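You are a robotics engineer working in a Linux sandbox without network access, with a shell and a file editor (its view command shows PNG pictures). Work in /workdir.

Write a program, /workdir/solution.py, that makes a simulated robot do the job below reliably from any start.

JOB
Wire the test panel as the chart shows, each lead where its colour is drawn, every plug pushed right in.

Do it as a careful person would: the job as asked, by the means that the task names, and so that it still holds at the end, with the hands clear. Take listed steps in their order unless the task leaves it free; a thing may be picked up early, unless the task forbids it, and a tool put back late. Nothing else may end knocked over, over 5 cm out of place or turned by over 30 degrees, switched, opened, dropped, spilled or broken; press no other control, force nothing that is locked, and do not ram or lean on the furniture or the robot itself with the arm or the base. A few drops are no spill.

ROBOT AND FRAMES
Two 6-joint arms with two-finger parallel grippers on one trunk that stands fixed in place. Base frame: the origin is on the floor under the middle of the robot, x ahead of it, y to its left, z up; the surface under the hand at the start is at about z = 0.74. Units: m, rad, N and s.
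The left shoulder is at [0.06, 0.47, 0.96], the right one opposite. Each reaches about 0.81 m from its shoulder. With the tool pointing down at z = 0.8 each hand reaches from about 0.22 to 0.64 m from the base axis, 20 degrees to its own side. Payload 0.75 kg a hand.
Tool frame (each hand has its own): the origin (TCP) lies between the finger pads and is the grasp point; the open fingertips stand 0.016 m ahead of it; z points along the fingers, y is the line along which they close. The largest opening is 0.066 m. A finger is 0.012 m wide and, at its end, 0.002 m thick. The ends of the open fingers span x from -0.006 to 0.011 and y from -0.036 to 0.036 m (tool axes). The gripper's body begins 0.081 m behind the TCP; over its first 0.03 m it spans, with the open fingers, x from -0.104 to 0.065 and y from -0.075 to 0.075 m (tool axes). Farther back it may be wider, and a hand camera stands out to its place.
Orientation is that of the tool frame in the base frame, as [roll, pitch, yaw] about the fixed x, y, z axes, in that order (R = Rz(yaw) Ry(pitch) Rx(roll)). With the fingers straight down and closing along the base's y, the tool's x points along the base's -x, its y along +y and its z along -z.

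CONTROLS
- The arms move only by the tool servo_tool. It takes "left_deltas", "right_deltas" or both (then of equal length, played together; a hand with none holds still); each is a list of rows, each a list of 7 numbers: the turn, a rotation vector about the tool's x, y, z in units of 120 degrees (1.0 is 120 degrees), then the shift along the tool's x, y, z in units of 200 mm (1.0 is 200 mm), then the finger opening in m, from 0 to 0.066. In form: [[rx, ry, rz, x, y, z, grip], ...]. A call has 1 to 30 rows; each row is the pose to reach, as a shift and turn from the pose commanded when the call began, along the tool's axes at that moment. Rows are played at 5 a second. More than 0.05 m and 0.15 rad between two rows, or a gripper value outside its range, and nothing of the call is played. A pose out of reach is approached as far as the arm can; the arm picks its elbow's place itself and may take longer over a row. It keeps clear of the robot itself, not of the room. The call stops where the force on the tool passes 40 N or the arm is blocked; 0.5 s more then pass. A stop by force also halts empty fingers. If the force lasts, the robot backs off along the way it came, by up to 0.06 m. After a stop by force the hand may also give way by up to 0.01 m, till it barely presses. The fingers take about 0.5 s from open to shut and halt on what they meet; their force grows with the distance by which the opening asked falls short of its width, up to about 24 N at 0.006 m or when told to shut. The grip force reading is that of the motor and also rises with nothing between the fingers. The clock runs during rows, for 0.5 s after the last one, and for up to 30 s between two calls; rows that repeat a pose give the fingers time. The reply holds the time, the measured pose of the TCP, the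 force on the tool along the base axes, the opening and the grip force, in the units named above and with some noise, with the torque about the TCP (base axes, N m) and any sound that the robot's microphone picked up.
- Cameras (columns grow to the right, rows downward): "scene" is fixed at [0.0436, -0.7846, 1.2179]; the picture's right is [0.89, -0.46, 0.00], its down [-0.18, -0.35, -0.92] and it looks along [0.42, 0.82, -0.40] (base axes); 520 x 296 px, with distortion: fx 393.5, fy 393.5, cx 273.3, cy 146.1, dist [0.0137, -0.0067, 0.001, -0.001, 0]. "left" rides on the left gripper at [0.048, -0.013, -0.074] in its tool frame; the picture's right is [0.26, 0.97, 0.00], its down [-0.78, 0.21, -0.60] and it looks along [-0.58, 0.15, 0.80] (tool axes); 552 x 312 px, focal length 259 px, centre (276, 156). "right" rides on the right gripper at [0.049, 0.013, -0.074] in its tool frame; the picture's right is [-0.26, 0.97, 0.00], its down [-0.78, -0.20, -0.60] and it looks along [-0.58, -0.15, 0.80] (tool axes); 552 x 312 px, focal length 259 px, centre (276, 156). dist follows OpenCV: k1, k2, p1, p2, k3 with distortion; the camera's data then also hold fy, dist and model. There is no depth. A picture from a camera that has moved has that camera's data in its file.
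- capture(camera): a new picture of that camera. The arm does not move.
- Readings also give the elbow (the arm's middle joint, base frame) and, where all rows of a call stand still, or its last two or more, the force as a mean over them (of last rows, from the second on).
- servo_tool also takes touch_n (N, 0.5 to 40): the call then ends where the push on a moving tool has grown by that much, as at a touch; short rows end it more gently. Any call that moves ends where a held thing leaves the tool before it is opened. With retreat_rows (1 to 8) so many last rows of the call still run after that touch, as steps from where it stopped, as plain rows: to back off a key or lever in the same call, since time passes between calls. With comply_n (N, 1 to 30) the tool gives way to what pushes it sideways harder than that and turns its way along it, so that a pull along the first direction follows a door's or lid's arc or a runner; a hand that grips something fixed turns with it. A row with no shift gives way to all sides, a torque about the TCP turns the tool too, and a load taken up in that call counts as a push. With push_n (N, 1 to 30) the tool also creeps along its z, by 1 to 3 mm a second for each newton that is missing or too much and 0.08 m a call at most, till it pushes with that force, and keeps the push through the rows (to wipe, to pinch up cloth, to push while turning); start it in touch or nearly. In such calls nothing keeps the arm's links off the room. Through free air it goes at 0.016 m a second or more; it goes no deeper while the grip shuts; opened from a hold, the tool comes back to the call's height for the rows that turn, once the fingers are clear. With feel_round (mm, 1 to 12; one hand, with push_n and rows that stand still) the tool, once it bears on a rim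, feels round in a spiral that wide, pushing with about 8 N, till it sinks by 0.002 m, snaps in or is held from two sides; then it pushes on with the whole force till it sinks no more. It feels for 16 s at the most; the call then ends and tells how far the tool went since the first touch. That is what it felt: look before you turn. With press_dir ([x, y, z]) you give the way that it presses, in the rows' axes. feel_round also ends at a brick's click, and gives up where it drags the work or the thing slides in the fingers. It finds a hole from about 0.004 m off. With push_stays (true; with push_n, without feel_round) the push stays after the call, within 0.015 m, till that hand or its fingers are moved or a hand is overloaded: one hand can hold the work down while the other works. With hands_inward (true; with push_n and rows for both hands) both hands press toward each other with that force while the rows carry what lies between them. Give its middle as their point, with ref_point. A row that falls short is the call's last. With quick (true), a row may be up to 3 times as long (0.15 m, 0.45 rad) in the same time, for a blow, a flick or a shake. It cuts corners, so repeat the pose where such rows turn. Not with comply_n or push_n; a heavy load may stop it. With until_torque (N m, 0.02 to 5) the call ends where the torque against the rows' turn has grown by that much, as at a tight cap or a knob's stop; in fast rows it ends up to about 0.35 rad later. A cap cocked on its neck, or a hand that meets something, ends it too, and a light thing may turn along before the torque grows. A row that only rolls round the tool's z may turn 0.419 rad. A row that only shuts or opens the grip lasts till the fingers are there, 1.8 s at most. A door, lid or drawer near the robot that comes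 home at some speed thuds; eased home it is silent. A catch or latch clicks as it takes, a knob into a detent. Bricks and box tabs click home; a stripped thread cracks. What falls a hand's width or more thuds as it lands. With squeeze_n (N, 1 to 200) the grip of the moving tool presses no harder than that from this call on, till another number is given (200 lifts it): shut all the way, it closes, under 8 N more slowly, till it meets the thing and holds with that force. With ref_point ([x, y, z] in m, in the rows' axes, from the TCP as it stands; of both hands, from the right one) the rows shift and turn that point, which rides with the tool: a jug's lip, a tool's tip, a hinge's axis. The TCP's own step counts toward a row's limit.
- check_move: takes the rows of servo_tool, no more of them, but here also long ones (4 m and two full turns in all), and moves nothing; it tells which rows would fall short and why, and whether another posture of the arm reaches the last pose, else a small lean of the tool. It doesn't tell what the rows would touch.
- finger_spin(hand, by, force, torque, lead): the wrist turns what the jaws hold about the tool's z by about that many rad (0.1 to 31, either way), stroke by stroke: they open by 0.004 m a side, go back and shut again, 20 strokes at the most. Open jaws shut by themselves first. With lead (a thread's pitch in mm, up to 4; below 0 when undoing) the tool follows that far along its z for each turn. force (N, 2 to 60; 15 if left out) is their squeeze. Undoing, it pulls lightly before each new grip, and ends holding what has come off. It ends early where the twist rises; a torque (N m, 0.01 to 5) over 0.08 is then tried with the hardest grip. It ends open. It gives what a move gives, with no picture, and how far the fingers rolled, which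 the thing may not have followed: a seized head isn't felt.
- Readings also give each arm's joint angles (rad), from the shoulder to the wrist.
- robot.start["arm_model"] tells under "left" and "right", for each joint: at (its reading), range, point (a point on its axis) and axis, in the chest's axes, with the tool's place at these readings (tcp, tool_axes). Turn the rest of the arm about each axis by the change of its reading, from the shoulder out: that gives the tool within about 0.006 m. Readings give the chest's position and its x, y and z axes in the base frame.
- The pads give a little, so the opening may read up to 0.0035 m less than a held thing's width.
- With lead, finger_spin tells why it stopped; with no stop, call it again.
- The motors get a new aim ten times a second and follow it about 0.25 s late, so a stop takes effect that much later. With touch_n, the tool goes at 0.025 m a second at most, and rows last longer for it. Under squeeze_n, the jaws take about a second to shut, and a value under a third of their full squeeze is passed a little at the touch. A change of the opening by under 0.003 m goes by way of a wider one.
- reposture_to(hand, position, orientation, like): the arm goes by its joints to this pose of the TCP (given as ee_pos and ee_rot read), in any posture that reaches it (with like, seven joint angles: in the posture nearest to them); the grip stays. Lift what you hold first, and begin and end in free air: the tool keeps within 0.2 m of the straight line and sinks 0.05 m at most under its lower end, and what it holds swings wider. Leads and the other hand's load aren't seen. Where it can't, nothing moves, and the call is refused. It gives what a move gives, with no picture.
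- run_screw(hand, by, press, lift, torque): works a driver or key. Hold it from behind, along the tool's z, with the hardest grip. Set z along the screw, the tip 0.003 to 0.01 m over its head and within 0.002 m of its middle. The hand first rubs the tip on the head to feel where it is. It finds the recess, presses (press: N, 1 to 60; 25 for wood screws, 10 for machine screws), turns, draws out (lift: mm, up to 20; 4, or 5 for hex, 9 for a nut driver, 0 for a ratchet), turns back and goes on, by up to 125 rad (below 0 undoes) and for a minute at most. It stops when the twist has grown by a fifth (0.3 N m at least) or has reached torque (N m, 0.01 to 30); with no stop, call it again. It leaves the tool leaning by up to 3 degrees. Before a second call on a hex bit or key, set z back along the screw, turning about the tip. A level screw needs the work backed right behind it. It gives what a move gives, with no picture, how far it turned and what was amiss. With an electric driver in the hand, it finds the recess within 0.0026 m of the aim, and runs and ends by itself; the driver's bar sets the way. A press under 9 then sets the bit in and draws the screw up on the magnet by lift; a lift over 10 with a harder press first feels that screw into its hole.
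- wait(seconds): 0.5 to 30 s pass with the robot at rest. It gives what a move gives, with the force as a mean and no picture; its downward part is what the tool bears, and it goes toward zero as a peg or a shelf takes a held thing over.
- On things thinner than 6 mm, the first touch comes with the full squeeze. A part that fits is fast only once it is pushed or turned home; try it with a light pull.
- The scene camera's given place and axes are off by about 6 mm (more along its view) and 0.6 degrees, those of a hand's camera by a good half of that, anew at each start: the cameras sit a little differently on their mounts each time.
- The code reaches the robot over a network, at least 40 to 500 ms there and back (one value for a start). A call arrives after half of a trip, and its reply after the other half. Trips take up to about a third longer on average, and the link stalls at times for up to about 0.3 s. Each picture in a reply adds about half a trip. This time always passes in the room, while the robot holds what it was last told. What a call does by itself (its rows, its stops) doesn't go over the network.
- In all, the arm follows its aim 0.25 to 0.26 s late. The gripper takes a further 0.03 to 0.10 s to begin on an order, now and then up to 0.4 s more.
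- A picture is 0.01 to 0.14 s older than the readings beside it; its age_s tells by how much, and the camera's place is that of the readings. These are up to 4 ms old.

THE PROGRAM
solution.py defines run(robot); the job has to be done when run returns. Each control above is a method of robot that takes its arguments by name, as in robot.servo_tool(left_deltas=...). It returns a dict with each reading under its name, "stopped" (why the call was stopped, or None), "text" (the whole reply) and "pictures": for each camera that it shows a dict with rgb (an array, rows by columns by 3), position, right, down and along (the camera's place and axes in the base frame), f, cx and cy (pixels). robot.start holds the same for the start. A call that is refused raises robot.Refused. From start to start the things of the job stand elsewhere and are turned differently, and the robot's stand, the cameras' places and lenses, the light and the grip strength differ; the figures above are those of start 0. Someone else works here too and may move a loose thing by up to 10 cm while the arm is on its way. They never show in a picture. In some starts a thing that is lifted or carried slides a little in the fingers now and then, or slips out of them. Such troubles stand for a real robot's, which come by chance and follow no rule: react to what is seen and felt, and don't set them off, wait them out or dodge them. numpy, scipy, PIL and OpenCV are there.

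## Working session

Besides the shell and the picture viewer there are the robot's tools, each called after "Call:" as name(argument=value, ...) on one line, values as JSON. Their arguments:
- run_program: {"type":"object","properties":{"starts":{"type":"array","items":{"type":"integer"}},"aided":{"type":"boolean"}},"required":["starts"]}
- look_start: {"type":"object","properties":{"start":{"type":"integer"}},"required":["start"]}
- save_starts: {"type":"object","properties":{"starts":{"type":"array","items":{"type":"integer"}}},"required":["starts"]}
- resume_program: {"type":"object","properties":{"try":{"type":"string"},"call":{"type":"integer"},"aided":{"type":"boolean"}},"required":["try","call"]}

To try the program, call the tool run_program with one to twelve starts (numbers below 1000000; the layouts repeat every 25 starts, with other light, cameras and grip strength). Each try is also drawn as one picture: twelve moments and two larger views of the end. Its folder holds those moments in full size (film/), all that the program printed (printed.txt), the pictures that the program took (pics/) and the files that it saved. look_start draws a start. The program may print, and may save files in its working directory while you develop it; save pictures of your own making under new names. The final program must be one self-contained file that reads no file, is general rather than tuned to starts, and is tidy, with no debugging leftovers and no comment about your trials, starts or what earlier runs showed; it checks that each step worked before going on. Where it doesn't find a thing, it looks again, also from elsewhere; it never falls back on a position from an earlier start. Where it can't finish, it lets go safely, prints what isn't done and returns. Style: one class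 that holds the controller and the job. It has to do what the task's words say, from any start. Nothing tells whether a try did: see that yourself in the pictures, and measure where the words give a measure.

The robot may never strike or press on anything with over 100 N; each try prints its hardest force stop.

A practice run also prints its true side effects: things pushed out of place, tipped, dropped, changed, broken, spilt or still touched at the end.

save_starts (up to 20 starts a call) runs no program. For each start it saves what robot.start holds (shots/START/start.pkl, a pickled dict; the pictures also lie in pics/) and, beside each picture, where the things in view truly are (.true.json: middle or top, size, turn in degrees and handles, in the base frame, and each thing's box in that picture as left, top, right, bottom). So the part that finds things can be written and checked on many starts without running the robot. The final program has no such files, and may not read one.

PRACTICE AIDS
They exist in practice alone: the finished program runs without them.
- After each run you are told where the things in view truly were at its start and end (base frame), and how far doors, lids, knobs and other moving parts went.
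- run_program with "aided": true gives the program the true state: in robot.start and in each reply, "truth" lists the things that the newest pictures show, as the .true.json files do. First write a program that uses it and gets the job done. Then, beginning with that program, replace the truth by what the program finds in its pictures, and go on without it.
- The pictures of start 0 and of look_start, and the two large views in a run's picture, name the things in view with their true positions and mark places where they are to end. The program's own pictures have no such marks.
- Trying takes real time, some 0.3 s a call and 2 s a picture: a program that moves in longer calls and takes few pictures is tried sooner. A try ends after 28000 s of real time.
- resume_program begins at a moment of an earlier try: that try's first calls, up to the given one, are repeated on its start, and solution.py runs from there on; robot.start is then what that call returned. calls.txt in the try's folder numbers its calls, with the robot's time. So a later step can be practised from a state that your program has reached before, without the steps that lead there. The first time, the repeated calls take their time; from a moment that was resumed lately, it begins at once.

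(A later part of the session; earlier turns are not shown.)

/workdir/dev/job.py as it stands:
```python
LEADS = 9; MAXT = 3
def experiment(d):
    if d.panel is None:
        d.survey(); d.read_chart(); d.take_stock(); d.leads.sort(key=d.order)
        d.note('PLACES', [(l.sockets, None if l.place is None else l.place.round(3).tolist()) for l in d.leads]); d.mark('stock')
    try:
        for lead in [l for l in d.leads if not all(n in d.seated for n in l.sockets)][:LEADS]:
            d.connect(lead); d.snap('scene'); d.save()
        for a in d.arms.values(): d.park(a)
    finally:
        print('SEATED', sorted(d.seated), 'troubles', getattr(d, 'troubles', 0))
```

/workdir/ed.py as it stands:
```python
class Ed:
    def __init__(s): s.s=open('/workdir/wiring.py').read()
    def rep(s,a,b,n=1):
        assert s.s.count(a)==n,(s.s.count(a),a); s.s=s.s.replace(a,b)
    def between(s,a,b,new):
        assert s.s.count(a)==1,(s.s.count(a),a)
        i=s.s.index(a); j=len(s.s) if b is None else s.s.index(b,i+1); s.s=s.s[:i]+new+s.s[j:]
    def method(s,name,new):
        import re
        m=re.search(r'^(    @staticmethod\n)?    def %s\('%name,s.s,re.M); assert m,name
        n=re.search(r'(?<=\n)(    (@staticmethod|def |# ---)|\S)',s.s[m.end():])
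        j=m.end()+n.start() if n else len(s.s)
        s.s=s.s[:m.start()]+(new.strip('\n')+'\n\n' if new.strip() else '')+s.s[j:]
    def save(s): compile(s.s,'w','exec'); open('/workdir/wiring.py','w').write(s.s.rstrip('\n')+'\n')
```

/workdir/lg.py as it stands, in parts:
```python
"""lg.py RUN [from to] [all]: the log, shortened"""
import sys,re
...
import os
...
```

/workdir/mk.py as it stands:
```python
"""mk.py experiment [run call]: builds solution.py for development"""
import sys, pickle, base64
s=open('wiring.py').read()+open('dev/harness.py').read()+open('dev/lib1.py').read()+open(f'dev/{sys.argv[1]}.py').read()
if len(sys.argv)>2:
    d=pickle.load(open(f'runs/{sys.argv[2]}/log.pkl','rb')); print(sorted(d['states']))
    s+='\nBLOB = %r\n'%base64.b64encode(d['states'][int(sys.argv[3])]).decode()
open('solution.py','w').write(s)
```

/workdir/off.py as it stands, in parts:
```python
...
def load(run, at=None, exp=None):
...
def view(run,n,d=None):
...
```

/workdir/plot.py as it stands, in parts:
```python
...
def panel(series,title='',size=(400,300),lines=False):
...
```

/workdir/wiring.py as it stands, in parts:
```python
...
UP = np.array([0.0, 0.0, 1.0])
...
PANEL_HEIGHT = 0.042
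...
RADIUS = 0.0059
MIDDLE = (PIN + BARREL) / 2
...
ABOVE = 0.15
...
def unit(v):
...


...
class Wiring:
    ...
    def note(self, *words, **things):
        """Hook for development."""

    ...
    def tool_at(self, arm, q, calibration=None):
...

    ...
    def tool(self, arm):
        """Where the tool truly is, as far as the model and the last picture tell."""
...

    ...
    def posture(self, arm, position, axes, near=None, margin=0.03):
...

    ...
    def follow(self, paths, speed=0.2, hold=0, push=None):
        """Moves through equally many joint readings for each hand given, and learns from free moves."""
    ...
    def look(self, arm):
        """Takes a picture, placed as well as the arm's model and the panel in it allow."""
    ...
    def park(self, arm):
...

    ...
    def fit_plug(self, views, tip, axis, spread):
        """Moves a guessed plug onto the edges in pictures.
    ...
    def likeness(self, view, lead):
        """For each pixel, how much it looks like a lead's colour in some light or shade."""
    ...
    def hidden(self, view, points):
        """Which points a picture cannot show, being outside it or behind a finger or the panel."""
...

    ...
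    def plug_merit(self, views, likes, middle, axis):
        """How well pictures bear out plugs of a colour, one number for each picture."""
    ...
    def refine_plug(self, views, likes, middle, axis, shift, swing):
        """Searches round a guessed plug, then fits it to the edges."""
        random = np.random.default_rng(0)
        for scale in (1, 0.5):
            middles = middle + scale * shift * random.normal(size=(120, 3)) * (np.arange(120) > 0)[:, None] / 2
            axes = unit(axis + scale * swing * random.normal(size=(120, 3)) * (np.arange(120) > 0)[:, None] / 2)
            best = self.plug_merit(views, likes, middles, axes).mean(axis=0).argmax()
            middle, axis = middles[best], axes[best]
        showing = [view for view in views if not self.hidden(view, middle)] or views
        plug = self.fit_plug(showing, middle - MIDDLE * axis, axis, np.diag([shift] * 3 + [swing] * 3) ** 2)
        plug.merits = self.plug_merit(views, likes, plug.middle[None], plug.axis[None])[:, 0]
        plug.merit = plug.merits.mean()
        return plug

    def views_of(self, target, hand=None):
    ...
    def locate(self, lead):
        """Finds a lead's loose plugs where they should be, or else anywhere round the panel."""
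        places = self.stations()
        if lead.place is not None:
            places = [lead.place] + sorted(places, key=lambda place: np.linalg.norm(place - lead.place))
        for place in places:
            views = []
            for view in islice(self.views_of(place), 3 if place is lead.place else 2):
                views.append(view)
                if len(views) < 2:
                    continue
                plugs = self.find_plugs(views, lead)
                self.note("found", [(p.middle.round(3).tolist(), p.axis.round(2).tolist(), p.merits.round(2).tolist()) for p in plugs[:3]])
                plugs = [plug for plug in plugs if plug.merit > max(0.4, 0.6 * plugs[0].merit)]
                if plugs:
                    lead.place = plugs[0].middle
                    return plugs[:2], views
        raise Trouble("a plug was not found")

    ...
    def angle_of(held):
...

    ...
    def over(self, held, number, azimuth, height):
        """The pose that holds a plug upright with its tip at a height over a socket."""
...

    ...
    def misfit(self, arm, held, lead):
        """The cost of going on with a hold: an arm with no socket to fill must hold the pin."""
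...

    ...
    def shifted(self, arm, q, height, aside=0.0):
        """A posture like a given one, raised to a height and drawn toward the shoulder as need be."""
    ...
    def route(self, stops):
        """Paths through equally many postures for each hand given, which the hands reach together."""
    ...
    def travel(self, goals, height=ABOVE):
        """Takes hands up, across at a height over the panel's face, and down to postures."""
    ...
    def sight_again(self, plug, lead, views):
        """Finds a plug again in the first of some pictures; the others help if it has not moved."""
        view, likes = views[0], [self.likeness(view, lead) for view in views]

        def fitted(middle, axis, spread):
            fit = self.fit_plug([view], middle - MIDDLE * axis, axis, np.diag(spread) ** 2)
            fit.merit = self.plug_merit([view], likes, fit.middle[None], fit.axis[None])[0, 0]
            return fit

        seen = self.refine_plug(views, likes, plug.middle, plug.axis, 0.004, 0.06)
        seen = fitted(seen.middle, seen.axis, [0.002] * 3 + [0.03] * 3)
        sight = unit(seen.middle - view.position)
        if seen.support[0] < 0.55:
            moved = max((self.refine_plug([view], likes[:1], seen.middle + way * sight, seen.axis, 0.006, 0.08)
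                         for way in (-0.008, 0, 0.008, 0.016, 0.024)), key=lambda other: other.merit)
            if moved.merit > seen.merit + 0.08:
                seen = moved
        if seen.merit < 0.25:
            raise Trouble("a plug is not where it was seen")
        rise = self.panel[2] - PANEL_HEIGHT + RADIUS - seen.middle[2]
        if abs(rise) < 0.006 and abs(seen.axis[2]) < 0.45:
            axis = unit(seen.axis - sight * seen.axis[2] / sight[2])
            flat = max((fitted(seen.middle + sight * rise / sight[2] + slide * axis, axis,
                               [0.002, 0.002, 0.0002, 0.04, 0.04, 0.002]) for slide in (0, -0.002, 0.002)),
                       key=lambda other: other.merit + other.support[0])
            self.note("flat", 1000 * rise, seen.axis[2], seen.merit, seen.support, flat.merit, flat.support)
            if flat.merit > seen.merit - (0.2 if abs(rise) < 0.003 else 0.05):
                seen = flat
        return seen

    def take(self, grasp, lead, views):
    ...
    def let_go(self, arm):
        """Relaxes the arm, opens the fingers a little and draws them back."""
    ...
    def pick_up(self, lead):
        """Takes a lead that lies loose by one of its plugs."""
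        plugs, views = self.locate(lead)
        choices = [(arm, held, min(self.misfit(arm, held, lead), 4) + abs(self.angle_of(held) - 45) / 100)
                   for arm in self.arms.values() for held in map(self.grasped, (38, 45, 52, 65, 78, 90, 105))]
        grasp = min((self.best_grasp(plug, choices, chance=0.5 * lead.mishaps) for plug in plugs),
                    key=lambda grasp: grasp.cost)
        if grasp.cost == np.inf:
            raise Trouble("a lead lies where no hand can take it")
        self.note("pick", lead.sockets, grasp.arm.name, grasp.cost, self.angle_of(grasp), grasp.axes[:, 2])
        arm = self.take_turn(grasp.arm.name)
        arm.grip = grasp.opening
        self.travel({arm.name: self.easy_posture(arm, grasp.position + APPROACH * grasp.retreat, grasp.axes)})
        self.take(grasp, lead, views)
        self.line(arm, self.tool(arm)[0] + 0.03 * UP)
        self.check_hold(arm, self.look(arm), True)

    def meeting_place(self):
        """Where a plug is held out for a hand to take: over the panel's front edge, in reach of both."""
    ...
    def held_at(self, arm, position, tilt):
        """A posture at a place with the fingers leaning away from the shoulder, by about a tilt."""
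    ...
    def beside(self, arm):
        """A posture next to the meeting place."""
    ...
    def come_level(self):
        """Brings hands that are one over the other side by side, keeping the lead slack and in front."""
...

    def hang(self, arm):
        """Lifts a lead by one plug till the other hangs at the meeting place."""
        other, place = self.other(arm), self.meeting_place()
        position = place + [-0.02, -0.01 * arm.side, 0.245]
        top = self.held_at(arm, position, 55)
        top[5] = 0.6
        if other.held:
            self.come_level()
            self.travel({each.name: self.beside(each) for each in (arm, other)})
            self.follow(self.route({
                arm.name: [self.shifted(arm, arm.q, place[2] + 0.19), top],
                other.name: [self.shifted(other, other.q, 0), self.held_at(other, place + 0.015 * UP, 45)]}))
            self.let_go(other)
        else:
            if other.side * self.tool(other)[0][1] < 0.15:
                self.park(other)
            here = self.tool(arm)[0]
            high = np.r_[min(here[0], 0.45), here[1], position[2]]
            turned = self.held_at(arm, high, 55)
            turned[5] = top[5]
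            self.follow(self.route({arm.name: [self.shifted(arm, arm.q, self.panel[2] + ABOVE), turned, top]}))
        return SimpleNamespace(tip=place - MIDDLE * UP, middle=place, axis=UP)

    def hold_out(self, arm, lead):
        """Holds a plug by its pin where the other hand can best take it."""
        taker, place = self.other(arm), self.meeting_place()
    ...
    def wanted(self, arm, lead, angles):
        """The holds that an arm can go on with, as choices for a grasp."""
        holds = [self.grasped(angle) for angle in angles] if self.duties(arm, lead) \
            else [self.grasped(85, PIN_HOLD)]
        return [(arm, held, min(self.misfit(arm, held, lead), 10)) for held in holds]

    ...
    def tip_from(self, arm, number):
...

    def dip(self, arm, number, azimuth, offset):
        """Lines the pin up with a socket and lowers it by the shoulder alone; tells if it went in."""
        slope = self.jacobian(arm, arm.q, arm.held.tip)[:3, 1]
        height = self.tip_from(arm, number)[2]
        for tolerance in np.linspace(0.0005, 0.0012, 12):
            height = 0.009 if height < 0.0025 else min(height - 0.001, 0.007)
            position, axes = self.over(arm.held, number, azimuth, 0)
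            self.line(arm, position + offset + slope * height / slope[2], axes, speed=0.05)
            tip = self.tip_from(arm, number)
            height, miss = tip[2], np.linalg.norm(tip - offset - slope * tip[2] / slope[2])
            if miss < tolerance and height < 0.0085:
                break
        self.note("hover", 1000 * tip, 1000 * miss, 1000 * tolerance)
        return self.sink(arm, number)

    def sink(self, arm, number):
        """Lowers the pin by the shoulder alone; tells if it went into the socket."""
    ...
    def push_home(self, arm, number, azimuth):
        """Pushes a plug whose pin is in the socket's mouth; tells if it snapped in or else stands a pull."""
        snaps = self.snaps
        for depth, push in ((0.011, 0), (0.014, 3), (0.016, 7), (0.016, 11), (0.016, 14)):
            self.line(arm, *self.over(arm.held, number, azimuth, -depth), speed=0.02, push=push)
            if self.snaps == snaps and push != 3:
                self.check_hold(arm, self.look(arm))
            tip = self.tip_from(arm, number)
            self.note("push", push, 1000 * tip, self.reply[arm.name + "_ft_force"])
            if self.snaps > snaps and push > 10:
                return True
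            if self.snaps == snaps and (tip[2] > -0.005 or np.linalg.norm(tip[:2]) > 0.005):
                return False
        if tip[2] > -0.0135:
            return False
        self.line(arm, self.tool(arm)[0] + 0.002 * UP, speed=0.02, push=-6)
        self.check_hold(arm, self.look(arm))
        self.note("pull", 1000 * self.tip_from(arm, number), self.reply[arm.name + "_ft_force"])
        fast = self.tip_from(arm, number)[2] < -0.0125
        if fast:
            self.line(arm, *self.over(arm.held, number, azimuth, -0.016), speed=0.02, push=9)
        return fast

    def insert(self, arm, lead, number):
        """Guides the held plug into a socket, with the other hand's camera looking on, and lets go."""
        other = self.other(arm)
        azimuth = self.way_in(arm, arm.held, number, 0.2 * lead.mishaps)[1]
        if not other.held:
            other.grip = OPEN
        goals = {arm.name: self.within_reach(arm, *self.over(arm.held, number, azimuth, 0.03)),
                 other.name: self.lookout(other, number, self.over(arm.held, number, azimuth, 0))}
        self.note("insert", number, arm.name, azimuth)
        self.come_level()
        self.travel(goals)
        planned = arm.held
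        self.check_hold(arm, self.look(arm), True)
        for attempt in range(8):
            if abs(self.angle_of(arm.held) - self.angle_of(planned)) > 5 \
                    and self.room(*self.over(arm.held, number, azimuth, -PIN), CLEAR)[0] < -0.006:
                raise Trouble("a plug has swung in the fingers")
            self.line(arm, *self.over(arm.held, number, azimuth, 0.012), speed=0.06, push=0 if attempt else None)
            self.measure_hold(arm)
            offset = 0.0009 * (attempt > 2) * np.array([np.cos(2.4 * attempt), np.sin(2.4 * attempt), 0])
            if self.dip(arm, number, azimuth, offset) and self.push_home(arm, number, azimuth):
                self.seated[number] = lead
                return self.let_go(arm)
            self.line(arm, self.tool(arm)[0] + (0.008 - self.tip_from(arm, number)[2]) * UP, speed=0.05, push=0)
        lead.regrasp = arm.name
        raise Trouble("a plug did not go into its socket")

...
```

```bash
cd /workdir; cp wiring.py dev/wiring_037.py; cat > t.py <<'E'
from ed import Ed
e=Ed()
e.method('hang','''
    def hang(self, arm):
        """Lifts a lead by one plug till the other hangs at the meeting place, the cable on the inner side."""
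        other, place = self.other(arm), self.meeting_place()
        top = self.held_at(arm, place + [0.03, 0.03 * arm.side, 0.245], 55)
        top[5] = -0.6
        if other.held:
            self.come_level()
            self.travel({each.name: self.beside(each) for each in (arm, other)})
            self.follow(self.route({
                arm.name: [self.shifted(arm, arm.q, place[2] + 0.19), top],
                other.name: [self.shifted(other, other.q, 0), self.held_at(other, place + 0.015 * UP, 45)]}))
            self.let_go(other)
        else:
            if other.side * self.tool(other)[0][1] < 0.15:
                self.park(other)
            here = self.tool(arm)[0]
            down = self.held_at(arm, np.r_[min(here[0], 0.45), here[1], self.panel[2] + 0.26], 12)
            spun = np.r_[down[:5], -1.3]
            down[5] = np.clip(arm.q[5] + arm.q[3], *(arm.limits[:, 5] + [0.15, -0.15]))
            high = self.held_at(arm, self.tool_at(arm, down)[0] + 0.12 * UP, 55)
            high[5] = top[5]
            self.follow(self.route({arm.name: [self.shifted(arm, arm.q, self.panel[2] + ABOVE), down, spun, high, top]}))
        return SimpleNamespace(tip=place - MIDDLE * UP, middle=place, axis=UP)
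''')
e.rep('''        rise = self.panel[2] - PANEL_HEIGHT + RADIUS - seen.middle[2]
        if abs(rise) < 0.006 and abs(seen.axis[2]) < 0.45:
            axis = unit(seen.axis - sight * seen.axis[2] / sight[2])
            flat = max((fitted(seen.middle + sight * rise / sight[2] + slide * axis, axis,
                               [0.002, 0.002, 0.0002, 0.04, 0.04, 0.002]) for slide in (0, -0.002, 0.002)),
                       key=lambda other: other.merit + other.support[0])
            self.note("flat", 1000 * rise, seen.axis[2], seen.merit, seen.support, flat.merit, flat.support)
            if flat.merit > seen.merit - (0.2 if abs(rise) < 0.003 else 0.05):
                seen = flat
        return seen
''','''        return self.laid_flat([view], likes[:1], seen)
''')
e.rep('''        def fitted(middle, axis, spread):
            fit = self.fit_plug([view], middle - MIDDLE * axis, axis, np.diag(spread) ** 2)
            fit.merit = self.plug_merit([view], likes, fit.middle[None], fit.axis[None])[0, 0]
            return fit

''','''''')
e.rep('''        seen = fitted(seen.middle, seen.axis, [0.002] * 3 + [0.03] * 3)
''','''        seen = self.fitted([view], likes[:1], seen.middle, seen.axis, [0.002] * 3 + [0.03] * 3)
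''')
e.rep('''        view, likes = views[0], [self.likeness(view, lead) for view in views]

''','''        view, likes = views[0], [self.likeness(view, lead) for view in views]
''')
e.rep('''        showing = [view for view in views if not self.hidden(view, middle)] or views
        plug = self.fit_plug(showing, middle - MIDDLE * axis, axis, np.diag([shift] * 3 + [swing] * 3) ** 2)
        plug.merits = self.plug_merit(views, likes, plug.middle[None], plug.axis[None])[:, 0]
        plug.merit = plug.merits.mean()
        return plug
''','''        return self.fitted(views, likes, middle, axis, [shift] * 3 + [swing] * 3)

    def fitted(self, views, likes, middle, axis, spreads):
        """A guessed plug fitted to the pictures that show it, with its merit."""
        showing = [view for view in views if not self.hidden(view, middle)] or views
        plug = self.fit_plug(showing, middle - MIDDLE * axis, axis, np.diag(spreads) ** 2)
        plug.merits = self.plug_merit(views, likes, plug.middle[None], plug.axis[None])[:, 0]
        plug.merit = plug.merits.mean()
        return plug

    def laid_flat(self, views, likes, plug):
        """Lays a plug that was seen close to the mat flat on it, unless the pictures speak against that."""
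        floor = self.panel[2] - PANEL_HEIGHT
        rise = floor + RADIUS - plug.middle[2]
        if abs(rise) > 0.008:
            return plug
        sight = unit(plug.middle - views[plug.merits.argmax()].position)
        axis = unit(plug.axis - sight * plug.axis[2] / sight[2])
        flat = max((self.fitted(views, likes, plug.middle + sight * rise / sight[2] + slide * axis, axis,
                                [0.002, 0.002, 0.0002, 0.04, 0.04, 0.002])
                    for slide in (0, -0.002, 0.002, -0.005, 0.005)),
                   key=lambda other: other.merit + other.support.mean())
        sunk = plug.middle[2] - 0.025 * abs(plug.axis[2]) < floor - 0.002
        self.note("flat", 1000 * rise, plug.axis[2], plug.merit, plug.support, flat.merit, flat.support)
        return flat if flat.merit > plug.merit - (0.2 if sunk or abs(rise) < 0.003 else 0.05) else plug
''')
e.rep('''                plugs = [plug for plug in plugs if plug.merit > max(0.4, 0.6 * plugs[0].merit)]
                if plugs:
                    lead.place = plugs[0].middle
                    return plugs[:2], views''','''                plugs = [plug for plug in plugs if plug.merit > max(0.4, 0.6 * plugs[0].merit)]
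                if plugs:
                    lead.place, likes = plugs[0].middle, [self.likeness(view, lead) for view in views]
                    return [self.laid_flat(views, likes, plug) for plug in plugs[:2]], views''')
e.rep('''min(self.misfit(arm, held, lead), 4) + abs(self.angle_of(held) - 45) / 100)''','''min(self.misfit(arm, held, lead), 4) + abs(self.angle_of(held) - 42) / 40)''')
e.rep('map(self.grasped, (38, 45, 52, 65, 78, 90, 105))','map(self.grasped, (36, 42, 48, 55, 65, 78, 90, 105))')
e.rep('''        return [(arm, held, min(self.misfit(arm, held, lead), 10)) for held in holds]''','''        return [(arm, held, min(self.misfit(arm, held, lead), 10) + abs(self.angle_of(held) - 44) / 50)
                for held in holds]''')
e.rep('''            offset = 0.0009 * (attempt > 2) * np.array([np.cos(2.4 * attempt), np.sin(2.4 * attempt), 0])
            if self.dip(arm, number, azimuth, offset) and self.push_home(arm, number, azimuth):
''','''            entered = self.dip(arm, number, azimuth) or self.rub(arm, number, azimuth, 0.0022 + 0.0003 * attempt)
            if entered and self.push_home(arm, number, azimuth):
''')
e.rep('for attempt in range(8):','for attempt in range(5):')
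e.rep('def dip(self, arm, number, azimuth, offset):','def dip(self, arm, number, azimuth):')
e.rep('position + offset + slope * height','position + slope * height')
e.rep('tip - offset - slope','tip - slope')
e.rep('np.linspace(0.0005, 0.0012, 12)','np.linspace(0.0005, 0.0014, 7)')
e.method('rub','''
    def rub(self, arm, number, azimuth, radius):
        """Slides the pin's tip round on the face, pressing lightly; tells if it fell into the socket."""
        position, axes = self.over(arm.held, number, azimuth, -0.002)
        shares = np.linspace(0.08, 1, 24)
        spiral = radius * np.sqrt(shares) * np.exp(4j * np.pi * shares)
        self.follow({arm.name: [self.posture(arm, position + [z.real, z.imag, 0], axes)
                                for z in np.r_[spiral, spiral[-1] / 2, 0]]}, push=1.6)
        self.note("rub", 1000 * self.tip_from(arm, number), self.reply[arm.name + "_ft_force"])
        return self.sink(arm, number)
''')
e.rep('(tip[2] > -0.005 or np','(tip[2] > (-0.005 if push else -0.0035) or np')
e.save()
E
python t.py; cat dry.py | head -70; python - <<'E'
import off
d,G=off.load('037_start8',43); print(d.arms['left'].limits, d.arms['left'].hand)
E
```

```text
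"""kinematic dry run of the planning"""
from off import *
import time, copy
def dry(shift, verbose=False):
    d,G=load('024_start0',52); S=G['SOCKETS']; UP=G['UP']; NS=SimpleNamespace
    d.random=np.random.default_rng(0); d.reply=dict(d.reply); d.quiet=not verbose; d.mark=lambda *a:None
    sh=np.r_[shift,0]; d.panel=d.panel+np.r_[sh,0]
    homes={(7,16):(0.29,1),(9,15):(0.37,1),(3,4):(0.45,1),(8,17):(0.53,1),(10,13):(0.29,-1),(1,2):(0.37,-1),(11,14):(0.45,-1),(0,6):(0.53,-1),(5,12):(0.292,0)}
    st=NS(rows=0,lead=None,hung=None,step='',ev=[],worst={})
    def rears():
        r=[d.placed(a.held,*d.tool(a)).rear for a in d.arms.values() if a.held]
        if st.step.startswith('take_from') and len(r)==2 and any(n in d.seated for n in st.lead.sockets): r=r[:1]
        return r+[d.on_panel(S[n])+0.0365*UP for n in st.lead.sockets if n in d.seated and not (st.step=='let_go' and len(r)==2)] if st.lead else []
    def follow(paths,speed=0.2,hold=0,push=None):
        n=len(next(iter(paths.values()))); st.rows+=n+4
        for k in range(n):
            for h,p in paths.items(): d.arms[h].q=p[k]
            poses=[(*d.tool(a),a.grip if a.grip>0 else 0.011) for a in d.arms.values()]
            m=dict(room=min(d.room(*p)[0] for p in poses), gap=d.gap(d.hand_tree(*poses[0]),*poses[1]))
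            r=rears(); m['slack']=0.29-max([np.linalg.norm(a-b) for a in r for b in r]+[0])
            m['q4']=min(a.q[4] for a in d.arms.values()); m['lim']=min(np.minimum(a.q-a.limits[0],a.limits[1]-a.q).min() for a in d.arms.values())
            for key,v in m.items():
                if v<st.worst.get(key,(9,))[0]: st.worst[key]=(v,st.step)
    d.follow=follow
    def set_grip(arm,o,**k): arm.grip=o; d.reply[arm.name+'_width']=o; st.rows+=6; return o
    d.set_grip=set_grip; d.look=lambda arm:None; d.check_hold=lambda *a:True; d.measure_hold=lambda a:None
    def locate(lead):
        x,s=homes[lead.sockets]; y={1:0.18,-1:-0.24,0:0.03}[s]; ax=np.array([0,s or -1,0.]); 
        list(G['islice'](d.views_of(np.array([x,y,0.757])+sh),2))
        return [NS(tip=np.array([x+e,y,0.757])+sh-0.026*ax,axis=ax,middle=np.array([x+e,y,0.757])+sh+0.003*ax) for e in (-0.02,0.02)],[]
    d.locate=locate
    def find_plugs(views,lead,near):
        h=next(a for a in d.arms.values() if a.held); p=d.placed(h.held,*d.tool(h))
        if any(n in d.seated for n in lead.sockets): p.merit=1; p.merits=np.ones(1); return [p]
        m=p.middle+0.06*G['unit'](p.axis*[1,1,0])-(0.29-0.055*p.axis[2])*UP; st.ev.append('hang%s'%np.round(1000*(m-near)).astype(int))
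        return [NS(middle=m,tip=m-G['MIDDLE']*UP,axis=UP,merit=1,merits=np.ones(1))]
    d.find_plugs=find_plugs
    def take(g,lead,views):
        d.line(g.arm,g.position,g.axes); g.held=d.grasped(d.angle_of(g),g.along); g.arm.held=g.held; g.arm.grip=0; d.reply[g.arm.name+'_width']=0.003 if d.by_pin(g.held) else 0.011
        st.ev.append('%s%d(%.1f)'%(g.arm.name[0].upper(),d.angle_of(g.held),g.cost))
    d.take=take
    d.dip=lambda *a:True
    def push_home(arm,n,az):
        d.line(arm,*d.over(arm.held,n,az,-0.0155)); st.ev.append('%s>%d@%d(%.1f)'%(arm.name[0].upper(),n,az,d.way_in(arm,arm.held,n)[0])); return True
    d.push_home=push_home
    for name in ('pick_up','hang','hold_out','take_from','insert','let_go'):
        def wrap(f,name=name):
            def g(*a,**k):
                old=st.step; st.step=name
                try: return f(*a,**k)
                except G['Trouble'] as t:
                    if not old: st.ev.append('!!%s:%s'%(name,t)); 
                    raise
                finally: st.step=old
            return g
        setattr(d,name,wrap(getattr(d,name)))
    for l in d.leads: l.place=np.array([homes[l.sockets][0],{1:0.18,-1:-0.24,0:0.03}[homes[l.sockets][1]],0.757])+sh
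    d.leads.sort(key=d.order); t0=time.time()
    for lead in d.leads:
        st.lead=lead; st.ev=[]; st.worst={}; r0=st.rows
        d.connect(lead)
        w=st.worst; bad=[f'{k} {w[k][0]:.3f} {w[k][1]}' for k,lim in dict(room=-0.002,gap=0.015,slack=0.04,q4=0.15,lim=0.1).items() if w[k][0]<lim]
        print(lead.sockets,' '.join(st.ev[:12]),'%ds'%((st.rows-r0)/5),bad or '')
        for a in d.arms.values(): a.held=None
    print('shift',shift,'sim',st.rows/5,'cpu',round(time.time()-t0))
if __name__=='__main__':
    shifts=[(x,y) for x in (0,0.05) for y in (-0.05,0,0.05,0.1)]
    for i in sys.argv[1:]: dry(shifts[int(i)])
[[-3.0543 -1.8151  0.0349 -3.0543 -1.8326 -3.0543]
 [ 3.0543  1.2217  3.1067  3.0543  2.1991  3.0543]] 0.19972128078900359
```

```bash
cd /workdir; grep -h -B1 -E " push 1[14] " runs/037_start*/notes.txt runs/036_start*/notes.txt | grep -E "push 1[14]" | cut -c1-120; (python dry.py 1 > v/d1.txt 2>&1 &  python dry.py 7 > v/d7.txt 2>&1; wait); cat v/d1.txt v/d7.txt
```

```text
 199   348   530 push 11 [0.5 0.2 -14.9] [1.3, 2.5, 17.3]
 332   550   963 push 11 [1.7 0 -14.3] [-8.1, -6.7, 22.3]
 169   276   456 push 11 [0.6 -0 -16.4] [5.9, 3.9, 12.2]
 273   412   691 push 11 [1.6 -0.4 -14.9] [4.6, -5.5, 13.5]
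 190   280   470 push 11 [1.1 -0.1 -16.1] [6.2, -7.7, 7.6]
 286   414   703 push 11 [-0.2 0.3 -15.8] [-2.1, -0.6, 21.0]
 157   283   439 push 11 [0.3 0.5 -16.2] [1.2, -1.8, 11.1]
 255   440   727 push 11 [-0.6 0.8 -15.7] [-7.2, -6.7, 24.5]
 158   257   442 push 11 [0.7 0.9 -15.4] [-2.9, -2.9, 21.5]
 255   404   737 push 11 [1.2 0.6 -15.5] [3.6, 3.0, 11.8]
 147   219   404 push 11 [1.1 1.3 -14.4] [-4.5, -1.6, 22.1]
 149   221   408 push 14 [1.1 1.4 -14.4] [-2.1, -0.2, 22.2]
 257   380   758 push 11 [0.2 0.1 -15.5] [-1.1, -0.3, 18.1]
 123   250   324 push 11 [0.2 0.9 -16.1] [0.8, 0.2, 12.2]
 164   316   445 push 11 [0.9 0.2 -15.3] [-7.1, -6.5, 19.1]
  95   190   236 push 11 [0 -0 -16.6] [1.2, -3.3, 14.1]
 131   225   304 push 11 [-0.4 0.4 -15.1] [-7.3, -4.3, 21.5]
 132   226   305 push 14 [-0.4 0.4 -15.1] [-10.2, -12.8, 25.4]
 143   237   326 push 11 [-0.2 0.7 -15.1] [-4.3, -2.7, 15.6]
 210   326   455 push 11 [0.3 0.9 -16.1] [-9.2, 7.1, 17.6]
 275   385   571 push 11 [0.2 0.7 -15.3] [-5.1, -7.3, 17.5]
  96   216   269 push 11 [0.7 -0 -16.4] [0.9, -2.4, 13.6]
 115   244   313 push 11 [0.5 0.8 -15.5] [0.8, 2.4, 13.3]
 327   536   762 push 11 [0.1 -0.3 -15.6] [2.3, -8.6, 7.2]
 141   262   337 push 11 [0.9 1.2 -15.8] [-1.8, -2.0, 20.9]
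 142   263   339 push 14 [-0.8 -0.5 -21.6] [7.8, 4.1, 10.6]
 201   331   472 push 11 [0.6 -0 -14.9] [-4.9, -1.7, 22.8]
Traceback (most recent call last):
  File "/workdir/dry.py", line 68, in <module>
    for i in sys.argv[1:]: dry(shifts[int(i)])
                           ~~~^^^^^^^^^^^^^^^^
  File "/workdir/dry.py", line 5, in dry
    d,G=load('024_start0',52); S=G['SOCKETS']; UP=G['UP']; NS=SimpleNamespace
        ~~~~^^^^^^^^^^^^^^^^^
  File "/workdir/off.py", line 24, in load
    r=Replay(run,at); d=G['Dev'](r)
  File "/workdir/off.py", line 8, in __init__
    s.d=pickle.load(open(f'/workdir/runs/{run}/log.pkl','rb')); s.start=s.d['start']; s.i=0 if at is None else at-s.d['first']
                    ~~~~^^^^^^^^^^^^^^^^^^^^^^^^^^^^^^^^^^^^^
FileNotFoundError: [Errno 2] No such file or directory: '/workdir/runs/024_start0/log.pkl'
Traceback (most recent call last):
  File "/workdir/dry.py", line 68, in <module>
    for i in sys.argv[1:]: dry(shifts[int(i)])
                           ~~~^^^^^^^^^^^^^^^^
  File "/workdir/dry.py", line 5, in dry
    d,G=load('024_start0',52); S=G['SOCKETS']; UP=G['UP']; NS=SimpleNamespace
        ~~~~^^^^^^^^^^^^^^^^^
  File "/workdir/off.py", line 24, in load
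    r=Replay(run,at); d=G['Dev'](r)
  File "/workdir/off.py", line 8, in __init__
    s.d=pickle.load(open(f'/workdir/runs/{run}/log.pkl','rb')); s.start=s.d['start']; s.i=0 if at is None else at-s.d['first']
                    ~~~~^^^^^^^^^^^^^^^^^^^^^^^^^^^^^^^^^^^^^
FileNotFoundError: [Errno 2] No such file or directory: '/workdir/runs/024_start0/log.pkl'
```

```bash
cd /workdir; ls -la runs/*/log.pkl | awk '{print $5,$9}' | tail -24; sed -i "s/load('024_start0',52)/load('037_start0',43)/; s/d.random=np.random.default_rng(0); d.reply/[setattr(a,'held',None) for a in d.arms.values()]; d.random=np.random.default_rng(0); d.reply/; s/m=p.middle+0.06\*G\['unit'\](p.axis\*\[1,1,0\])-(0.29-0.055\*p.axis\[2\])\*UP/m=p.middle+np.array([-0.02,-0.03*h.side,-0.243])/" dry.py; (python dry.py 1 > v/d1.txt 2>&1 &  python dry.py 7 > v/d7.txt 2>&1; wait); cat v/d1.txt v/d7.txt
```

```text
1540583 runs/028_start0/log.pkl
23680095 runs/029_start0/log.pkl
36281260 runs/030_start0/log.pkl
1750084 runs/031_start0/log.pkl
3500111 runs/032_start0/log.pkl
7286275 runs/033_start0/log.pkl
13112143 runs/034_start0/log.pkl
13383025 runs/034_start2/log.pkl
15890202 runs/034_start21/log.pkl
13029087 runs/034_start8/log.pkl
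15025959 runs/035_start0/log.pkl
28319246 runs/035_start2/log.pkl
26488625 runs/035_start21/log.pkl
31838250 runs/035_start8/log.pkl
24582172 runs/036_start0/log.pkl
37158565 runs/036_start2/log.pkl
37758932 runs/036_start21/log.pkl
34005246 runs/036_start8/log.pkl
30492540 runs/037_start0/log.pkl
27326764 runs/037_start16/log.pkl
23564900 runs/037_start2/log.pkl
22886643 runs/037_start21/log.pkl
24242657 runs/037_start3/log.pkl
24934820 runs/037_start8/log.pkl
(5, 12) R42(0.8) hang[15  4 -6] L85(1.1) R>5@10(0.4) R40(0.5) R>12@10(0.4) 92s ['gap 0.009 let_go']
(3, 4) L42(0.5) hang[15 -4 -6] R49(1.4) L>3@-30(0.1) R>4@-20(1.2) 67s 
(1, 2) R48(1.0) hang[15  4 -6] L44(0.8) L>1@-15(0.3) R>2@15(0.7) 66s 
(0, 6) R48(0.5) hang[15  4 -6] L44(1.1) L>0@-70(0.6) R>6@35(0.2) 64s 
(9, 15) L48(0.6) hang[15 -4 -6] R49(0.8) L>9@-25(0.3) R>15@30(0.3) 66s 
(8, 17) L48(1.1) hang[15 -4 -6] R49(0.9) L>8@-20(0.8) R>17@35(0.4) 65s 
(7, 16) L48(1.4) hang[15 -4 -6] R49(1.3) L>7@-15(1.1) R>16@-10(0.8) 69s 
(10, 13) R42(1.9) hang[15  4 -6] L49(0.9) R>10@20(1.6) L>13@-25(0.4) 68s 
(11, 14) R48(1.9) hang[15  4 -6] L49(1.3) R>11@90(1.6) L>14@-15(0.8) 66s 
shift (0, 0) sim 625.2 cpu 110
(5, 12) L48(0.4) hang[15 -3 -6] R44(0.8) L>5@-25(0.2) R>12@20(0.3) 61s ['lim 0.068 pick_up']
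(3, 4) L42(0.6) hang[15 -3 -6] R38(1.6) L>3@-15(0.3) R>4@35(0.9) 69s 
(1, 2) R48(4.3) hang[16  3 -6] L44(0.9) hang[15 -3 -6] R85(1.1) L>1@-65(0.4) L29(1.0) L>2@-35(0.6) 103s ['gap 0.009 let_go']
(0, 6) R48(4.3) hang[16  3 -6] L44(1.1) hang[15 -3 -6] R85(1.1) L>0@-60(0.6) L40(0.5) L>6@-65(0.4) 110s ['gap 0.009 let_go']
(9, 15) L48(0.7) hang[15 -3 -6] R44(0.6) L>9@-15(0.4) R>15@35(0.1) 68s 
(8, 17) L55(1.3) hang[15 -3 -6] R49(0.8) L>8@-20(0.9) R>17@25(0.3) 67s 
(7, 16) L48(1.5) hang[15 -3 -6] R44(1.2) L>7@-10(1.2) R>16@15(0.7) 71s 
(10, 13) R42(1.6) hang[16  3 -6] L49(1.0) R>10@30(1.2) L>13@-15(0.5) 64s 
(11, 14) R48(1.8) hang[16  3 -6] L49(1.3) R>11@90(1.5) L>14@10(0.8) 66s 
shift (0.05, 0.1) sim 683.6 cpu 110
```

```bash
cd /workdir; cat > t.py <<'E'
from ed import Ed
e=Ed()
e.rep('''                self.seated[number] = lead
                return self.let_go(arm)
''','''                self.seated[number] = lead
                self.let_go(arm)
                views = [self.look(arm), self.look(other)]
                return self.note("SEAT", number, [view.fixed for view in views])
''')
e.save()
E
python t.py; sed -i 's/MAXT = 3/MAXT = 5/' dev/job.py; python mk.py job
```

```text
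(no output)
```

Call:
run_program(starts=[0,8,21,6], aided=true)

```text
start 0: the program ran to its end; ended at 677 s after 314 calls; force stops 1, the hardest at 40 N; side effects: orange lead a is still touched; orange lead is still touched; picture: runs/038_start0/film.png
truly, at the start (base frame, m): red test lead middle [0.37, -0.336, 0.754]; red test plug middle [0.35, -0.24, 0.757], turned -97.0 degrees; red test plug middle [0.39, -0.24, 0.757], turned -86.0 degrees; orange test lead middle [0.45, 0.276, 0.754]; orange test plug middle [0.43, 0.18, 0.757], turned -96.0 degrees; orange test plug middle [0.47, 0.18, 0.757], turned -84.0 degrees; yellow test lead middle [0.292, -0.066, 0.754]; yellow test plug middle [0.272, 0.03, 0.757], turned -72.0 degrees; yellow test plug middle [0.312, 0.03, 0.757], turned -106.0 degrees; black test lead middle [0.53, -0.336, 0.754]; black test plug middle [0.51, -0.24, 0.757], turned -106.0 degrees; black test plug middle [0.55, -0.24, 0.757], turned -57.0 degrees; pink test lead middle [0.29, 0.276, 0.754]; pink test plug middle [0.27, 0.18, 0.757], turned -116.0 degrees; pink test plug middle [0.31, 0.18, 0.757], turned -57.0 degrees; blue test lead middle [0.53, 0.276, 0.754]
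truly, at the end (base frame, m): red test lead middle [0.37, -0.336, 0.754]; red test plug middle [0.35, -0.24, 0.757], turned -150.0 degrees; red test plug middle [0.39, -0.24, 0.757], turned -125.0 degrees; orange test lead middle [0.319, -0.063, 1.242]; orange test plug middle [0.382, -0.042, 1.17], turned -141.0 degrees; orange test plug middle [0.314, -0.059, 1.141], turned -26.0 degrees; yellow test lead middle [0.479, -0.109, 0.82]; yellow test plug middle [0.495, -0.144, 0.803], turned -165.0 degrees; yellow test plug middle [0.439, -0.144, 0.803], turned -18.0 degrees; black test lead middle [0.461, 0.128, 0.865]; black test plug middle [0.439, 0.084, 0.803], turned 11.0 degrees; black test plug middle [0.495, 0.084, 0.803], turned -141.0 degrees; pink test lead middle [0.29, 0.276, 0.754]; pink test plug middle [0.27, 0.18, 0.757], turned -118.0 degrees; pink test plug middle [0.31, 0.18, 0.757], turned -55.0 degrees; blue test lead middle [0.53, 0.276, 0.754]
SEATED [0, 5, 6, 12] troubles 5
aborted

start 8: the program ran to its end; ended at 975 s after 578 calls; force stops 3, the hardest at 40 N; side effects: purple lead b is still touched; picture: runs/038_start8/film.png
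truly, at the start (base frame, m): red test lead middle [0.42, -0.386, 0.754]; red test plug middle [0.4, -0.29, 0.757], turned -97.0 degrees; red test plug middle [0.44, -0.29, 0.757], turned -86.0 degrees; orange test lead middle [0.5, 0.226, 0.754]; orange test plug middle [0.48, 0.13, 0.757], turned -96.0 degrees; orange test plug middle [0.52, 0.13, 0.757], turned -84.0 degrees; yellow test lead middle [0.342, -0.116, 0.754]; yellow test plug middle [0.322, -0.02, 0.757], turned -72.0 degrees; yellow test plug middle [0.362, -0.02, 0.757], turned -106.0 degrees; black test lead middle [0.58, -0.386, 0.754]; black test plug middle [0.56, -0.29, 0.757], turned -106.0 degrees; black test plug middle [0.6, -0.29, 0.757], turned -57.0 degrees; pink test lead middle [0.34, 0.226, 0.754]; pink test plug middle [0.32, 0.13, 0.757], turned -116.0 degrees; pink test plug middle [0.36, 0.13, 0.757], turned -57.0 degrees; blue test lead middle [0.58, 0.226, 0.754]
truly, at the end (base frame, m): red test lead middle [0.571, -0.039, 0.862]; red test plug middle [0.526, -0.014, 0.803], turned -95.0 degrees; red test plug middle [0.526, -0.071, 0.803], turned -160.0 degrees; orange test lead middle [0.55, -0.161, 0.817]; orange test plug middle [0.525, -0.166, 0.803], turned 78.0 degrees; orange test plug middle [0.525, -0.109, 0.803], turned 38.0 degrees; yellow test lead middle [0.512, -0.199, 0.889]; yellow test plug middle [0.469, -0.204, 0.803], turned -67.0 degrees; yellow test plug middle [0.525, -0.204, 0.803], turned -133.0 degrees; black test lead middle [0.505, 0.059, 0.801]; black test plug middle [0.526, 0.024, 0.803], turned -152.0 degrees; black test plug middle [0.47, 0.024, 0.803], turned 78.0 degrees; pink test lead middle [0.34, 0.226, 0.754]; pink test plug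 middle [0.32, 0.13, 0.757], turned -169.0 degrees; blue test lead middle [0.58, 0.226, 0.754]; blue test plug middle [0.56, 0.13, 0.757], turned -166.0 degrees
SEATED [0, 1, 2, 3, 4, 5, 6, 9, 12] troubles 5
aborted

start 21: the program ran to its end; ended at 863 s after 401 calls; force stops 0; side effects: black lead a is still touched; yellow lead is still touched; picture: runs/038_start21/film.png
truly, at the start (base frame, m): red test lead middle [0.42, -0.236, 0.754]; red test plug middle [0.4, -0.14, 0.757], turned -97.0 degrees; red test plug middle [0.44, -0.14, 0.757], turned -86.0 degrees; orange test lead middle [0.5, 0.376, 0.754]; orange test plug middle [0.48, 0.28, 0.757], turned -96.0 degrees; orange test plug middle [0.52, 0.28, 0.757], turned -84.0 degrees; yellow test lead middle [0.342, 0.034, 0.754]; yellow test plug middle [0.322, 0.13, 0.757], turned -72.0 degrees; yellow test plug middle [0.362, 0.13, 0.757], turned -106.0 degrees; black test lead middle [0.58, -0.236, 0.754]; black test plug middle [0.56, -0.14, 0.757], turned -106.0 degrees; black test plug middle [0.6, -0.14, 0.757], turned -57.0 degrees; pink test lead middle [0.34, 0.376, 0.754]; pink test plug middle [0.32, 0.28, 0.757], turned -116.0 degrees; pink test plug middle [0.36, 0.28, 0.757], turned -57.0 degrees; blue test lead middle [0.58, 0.376, 0.754]
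truly, at the end (base frame, m): red test lead middle [0.523, 0.087, 0.821]; red test plug middle [0.545, 0.146, 0.803], turned -38.0 degrees; red test plug middle [0.545, 0.089, 0.803], turned 57.0 degrees; orange test lead middle [0.5, 0.376, 0.754]; orange test plug middle [0.48, 0.28, 0.757], turned -103.0 degrees; orange test plug middle [0.52, 0.28, 0.757], turned -91.0 degrees; yellow test lead middle [0.516, -0.044, 0.875]; yellow test plug middle [0.545, -0.044, 0.803], turned 144.0 degrees; yellow test plug middle [0.489, -0.044, 0.803], turned -42.0 degrees; black test lead middle [0.478, 0.115, 0.884]; black test plug middle [0.459, 0.091, 0.931], turned -12.0 degrees; black test plug middle [0.545, 0.184, 0.803], turned 30.0 degrees; pink test lead middle [0.34, 0.376, 0.754]; pink test plug middle [0.32, 0.28, 0.757], turned -122.0 degrees; pink test plug middle [0.36, 0.28, 0.757], turned -62.0 degrees; blue test lead middle [0.58, 0.376, 0.754]
SEATED [0, 1, 2, 5, 12] troubles 5
aborted

start 6: the program ran to its end; ended at 452 s after 234 calls; force stops 0; side effects: orange lead b is still touched; orange lead is still touched; picture: runs/038_start6/film.png
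truly, at the start (base frame, m): red test lead middle [0.37, -0.285, 0.754]; red test plug middle [0.35, -0.19, 0.757], turned -97.0 degrees; red test plug middle [0.39, -0.19, 0.757], turned -86.0 degrees; orange test lead middle [0.45, 0.326, 0.754]; orange test plug middle [0.43, 0.23, 0.757], turned -96.0 degrees; orange test plug middle [0.47, 0.23, 0.757], turned -84.0 degrees; yellow test lead middle [0.292, -0.016, 0.754]; yellow test plug middle [0.272, 0.08, 0.757], turned -72.0 degrees; yellow test plug middle [0.312, 0.08, 0.757], turned -106.0 degrees; black test lead middle [0.53, -0.286, 0.754]; black test plug middle [0.51, -0.19, 0.757], turned -106.0 degrees; black test plug middle [0.55, -0.19, 0.757], turned -57.0 degrees; pink test lead middle [0.29, 0.326, 0.754]; pink test plug middle [0.27, 0.23, 0.757], turned -116.0 degrees; pink test plug middle [0.31, 0.23, 0.757], turned -57.0 degrees; blue test lead middle [0.53, 0.326, 0.754]
truly, at the end (base frame, m): red test lead middle [0.37, -0.285, 0.754]; red test plug middle [0.35, -0.19, 0.757], turned -97.0 degrees; red test plug middle [0.39, -0.19, 0.757], turned -86.0 degrees; orange test lead middle [0.395, -0.011, 1.09]; orange test plug middle [0.419, -0.002, 0.927], turned 152.0 degrees; orange test plug middle [0.389, 0.023, 1.167], turned -77.0 degrees; yellow test lead middle [0.469, -0.088, 0.89]; yellow test plug middle [0.495, -0.094, 0.803], turned 146.0 degrees; yellow test plug middle [0.439, -0.094, 0.803], turned -108.0 degrees; black test lead middle [0.53, -0.286, 0.754]; black test plug middle [0.51, -0.19, 0.757], turned -106.0 degrees; black test plug middle [0.55, -0.19, 0.757], turned -57.0 degrees; pink test lead middle [0.29, 0.326, 0.754]; pink test plug middle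 [0.27, 0.23, 0.757], turned -116.0 degrees; pink test plug middle [0.31, 0.23, 0.757], turned -57.0 degrees; blue test lead middle [0.53, 0.326, 0.754]
SEATED [5, 12] troubles 5
aborted
```

```bash
cd /workdir; for r in 0 6; do echo == $r; python lg.py 038_start$r 40 400 fix,stock,glance,plug,flat,width,found,hold,hover,few,MARK,stereo,in,push,dip,rub | cut -c1-150; done
```

```text
== 0
52 PLACES [((5, 12), [0.314, 0.028, 0.762]), ((0, 6), [0.518, -0.239, 0.756]), ((3, 4), [0.431, 0.187, 0.759]), ((1, 2), [0.357, -0.242, 0.757]), ((9,
52 share {5: 'right', 12: 'right'} {('left', 5): inf, ('left', 12): inf, ('right', 5): 0.4, ('right', 12): 0.4}
57 pick (5, 12) right 0.9442 48 [-0.0047 0.6691 -0.7431]
74 air grasp left 1.075 85 0 [0.9291 0.35 -0.1192] 0.1198
82 insert 5 right 10
95 REPLY heard: snap
102 SEAT 5 [True, True]
108 air grasp right 0.5138 48 0 [0.3082 0.3766 -0.8736] -0.01041
119 insert 12 right 30
132 REPLY heard: snap
138 SEAT 12 [True, True]
139 share {0: 'right', 6: 'left'} {('left', 0): 0.4, ('left', 6): 0.4, ('right', 0): 0.7, ('right', 6): 0.7}
144 pick (0, 6) right 0.4115 48 [-0.0077 0.6691 -0.7432]
162 air grasp left 0.8953 44 -0.3714 [0.6962 0.2287 -0.6804] 0.04328
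172 insert 0 right 35
189 REPLY heard: snap
194 SEAT 0 [True, True]
194 insert 6 left -15
208 REPLY heard: snap
215 SEAT 6 [True, True]
216 share {3: 'left', 4: 'right'} {('left', 3): 0.2, ('left', 4): inf, ('right', 3): 0.5, ('right', 4): 0.9}
221 pick (3, 4) left 0.5836 48 [0.0091 -0.6691 -0.7431]
237 air grasp right 1.2 44 0 [0.805 0.0438 -0.5917] 0.03651
248 TROUBLE the fingers did not get round a plug
258 air grasp right 1.437 49 0 [0.7567 -0.0766 -0.6492] 0.03243
270 insert 3 left -10
271 REPLY stopped in row 20 (right hand): the force on the tool passed its limit at 40 N (the readings are from after the stop); the commanded pose is
271 TROUBLE an arm did not get to its goal
274 insert 3 left -10
277 REPLY stopped in row 9 (left hand): the held thing left the tool; the commanded pose is now the measured one
277 TROUBLE an arm did not get to its goal
295 TROUBLE a plug was not seen in the air
311 TROUBLE a plug was not seen in the air
== 6
50 PLACES [((5, 12), [0.309, 0.077, 0.757]), ((3, 4), [0.427, 0.234, 0.758]), ((1, 2), [0.347, -0.194, 0.757]), ((0, 6), [0.508, -0.194, 0.756]), ((9,
50 share {5: 'left', 12: 'right'} {('left', 5): 0.7, ('left', 12): 0.7, ('right', 5): 0.4, ('right', 12): 0.4}
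55 pick (5, 12) left 0.6036 55 [-0.0076 0.5736 -0.8191]
72 air grasp right 0.9075 49 0 [0.7529 0.0342 -0.6572] 0.03178
83 TROUBLE the fingers did not get round a plug
93 air grasp right 0.8076 49 0 [0.7869 0.1547 -0.5974] 0.03888
104 TROUBLE the fingers did not get round a plug
114 air grasp right 1.579 49 0.3714 [0.1308 0.3744 -0.918] 0.03644
116 TROUBLE a plug is not where it was seen
126 air grasp right 0.8655 49 0 [0.7345 0.2849 -0.6159] 0.03569
134 insert 5 left -30
152 REPLY heard: snap
157 SEAT 5 [True, True]
157 insert 12 right 20
170 REPLY heard: snap
176 SEAT 12 [True, True]
177 share {3: 'left', 4: 'right'} {('left', 3): 0.3, ('left', 4): 0.8, ('right', 3): 0.4, ('right', 4): 1.0}
182 pick (3, 4) left 0.6018 48 [-0.0052 -0.6692 -0.7431]
199 air grasp right 1.301 49 0 [0.7998 0.0389 -0.599] 0.03901
210 TROUBLE the fingers did not get round a plug
220 air grasp right 1.323 49 0 [0.8034 -0.0653 -0.5918] 0.03924
231 TROUBLE the fingers did not get round a plug
```

```bash
cd /workdir; for r in 8 21; do echo == $r; python lg.py 038_start$r 20 700 fix,stock,glance,plug,flat,width,found,hold,hover,few,MARK,stereo,in,push,dip,rub,share,PLACES | cut -c1-150; done
```

```text
== 8
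25 calibrated [0.4905 -0.0782 0.7913 0.0001] 0.1984 1.322
56 pick (5, 12) right 1.108 55 [0.0035 0.5736 -0.8191]
72 air grasp left 1.085 85 0 [0.897 0.3245 -0.3001] 0.1067
80 insert 5 right 40
97 REPLY heard: snap
103 SEAT 5 [True, True]
108 air grasp right 0.7913 48 0 [0.1661 0.4143 -0.8949] -0.02061
121 insert 12 right 55
134 REPLY heard: snap
140 SEAT 12 [True, True]
146 pick (0, 6) right 0.4836 48 [-0.0077 0.6691 -0.7431]
164 air grasp left 0.8128 49 -0.1961 [0.7671 0.2551 -0.5887] 0.03842
172 insert 0 right 30
187 REPLY heard: snap
193 SEAT 0 [True, True]
193 insert 6 left -20
207 REPLY heard: snap
213 SEAT 6 [True, True]
219 pick (3, 4) left 4.318 48 [0.0013 -0.6691 -0.7432]
235 air grasp right 1.046 49 0 [0.7127 0.2032 -0.6714] 0.02922
253 air grasp left 1.443 85 0 [0.8608 0.3238 -0.3926] 0.09087
263 insert 3 right -5
280 REPLY heard: snap
286 SEAT 3 [True, True]
291 air grasp right 1.673 30 0 [0.3175 0.5557 -0.7684] -0.01073
302 insert 4 right -20
315 REPLY heard: snap
321 SEAT 4 [True, True]
327 pick (1, 2) right 1.03 48 [0.0002 0.6692 -0.7431]
343 air grasp left 1.586 44 -0.1961 [0.7795 0.2292 -0.5829] 0.03797
355 insert 1 left -85
389 REPLY heard: snap
395 SEAT 1 [True, True]
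395 insert 2 right 15
410 REPLY heard: snap
416 SEAT 2 [True, True]
422 pick (9, 15) left 0.5392 48 [-0.0024 -0.6692 -0.7431]
430 REPLY stopped in row 1 (left hand): the force on the tool passed its limit at 40 N (the readings are from after the stop); the commanded pose is n
430 TROUBLE an arm did not get to its goal
440 pick (9, 15) left 0.671 42 [-0.001 -0.7432 -0.6691]
451 TROUBLE the fingers did not get round a plug
460 pick (9, 15) left 0.9722 48 [-0.0087 -0.6691 -0.7431]
476 air grasp right 0.8724 49 0.1961 [0.7854 -0.2078 -0.5831] 0.03976
488 insert 9 right 10
500 REPLY heard: snap
506 SEAT 9 [True, True]
506 insert 15 left -35
507 REPLY stopped in row 7 (right hand): the force on the tool passed its limit at 40 N (the readings are from after the stop); the commanded pose is 
507 TROUBLE an arm did not get to its goal
511 insert 15 left -30
512 REPLY stopped in row 4 (right hand): the force on the tool passed its limit at 40 N (the readings are from after the stop); the commanded pose is 
512 TROUBLE an arm did not get to its goal
516 insert 15 left -30
522 no stereo [False, True]
536 no stereo [False, True]
550 no stereo [False, True]
564 no stereo [False, True]
575 TROUBLE a plug has swung in the fingers
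== 21
25 calibrated [0.4889 0.0669 0.7935 -0.0073] 0.3173 2.369
55 pick (5, 12) left 0.3556 48 [0.0072 0.6691 -0.7431]
70 air grasp right 0.6428 44 0 [0.8191 -0.372 -0.4367] 0.05042
82 insert 5 left -25
114 REPLY heard: snap
120 SEAT 5 [True, True]
120 insert 12 right 35
134 REPLY heard: snap
140 SEAT 12 [True, True]
146 pick (1, 2) right 4.322 48 [0.0135 0.669 -0.7432]
164 air grasp left 0.9442 44 -0.3714 [0.7247 0.2205 -0.6529] 0.04706
182 air grasp right 1.536 85 0 [0.9799 -0.197 0.0317] 0.1192
193 TROUBLE the fingers did not get round a plug
203 air grasp right 1.471 85 0 [0.9491 -0.2369 -0.2075] 0.107
211 insert 1 left -60
226 REPLY heard: snap
232 SEAT 1 [True, True]
237 air grasp left 1.071 40 0 [0.1414 -0.8796 -0.4542] 0.03344
248 insert 2 left -15
265 REPLY heard: snap
271 SEAT 2 [True, True]
277 pick (0, 6) right 4.312 48 [0.0088 0.6691 -0.7431]
295 air grasp left 1.271 44 -0.3714 [0.4028 -0.3128 -0.8602] 0.04007
306 TROUBLE the fingers missed a plug
317 air grasp left 1.283 44 -0.3714 [0.6894 -0.0411 -0.7232] 0.03735
335 air grasp right 1.678 85 0 [0.8795 0.476 -0.0004] 0.1185
345 insert 0 left -70
362 REPLY heard: snap
368 SEAT 0 [True, True]
380 TROUBLE a plug was not seen in the air
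389 TROUBLE a plug cannot be handed over
398 TROUBLE a plug cannot be handed over
```

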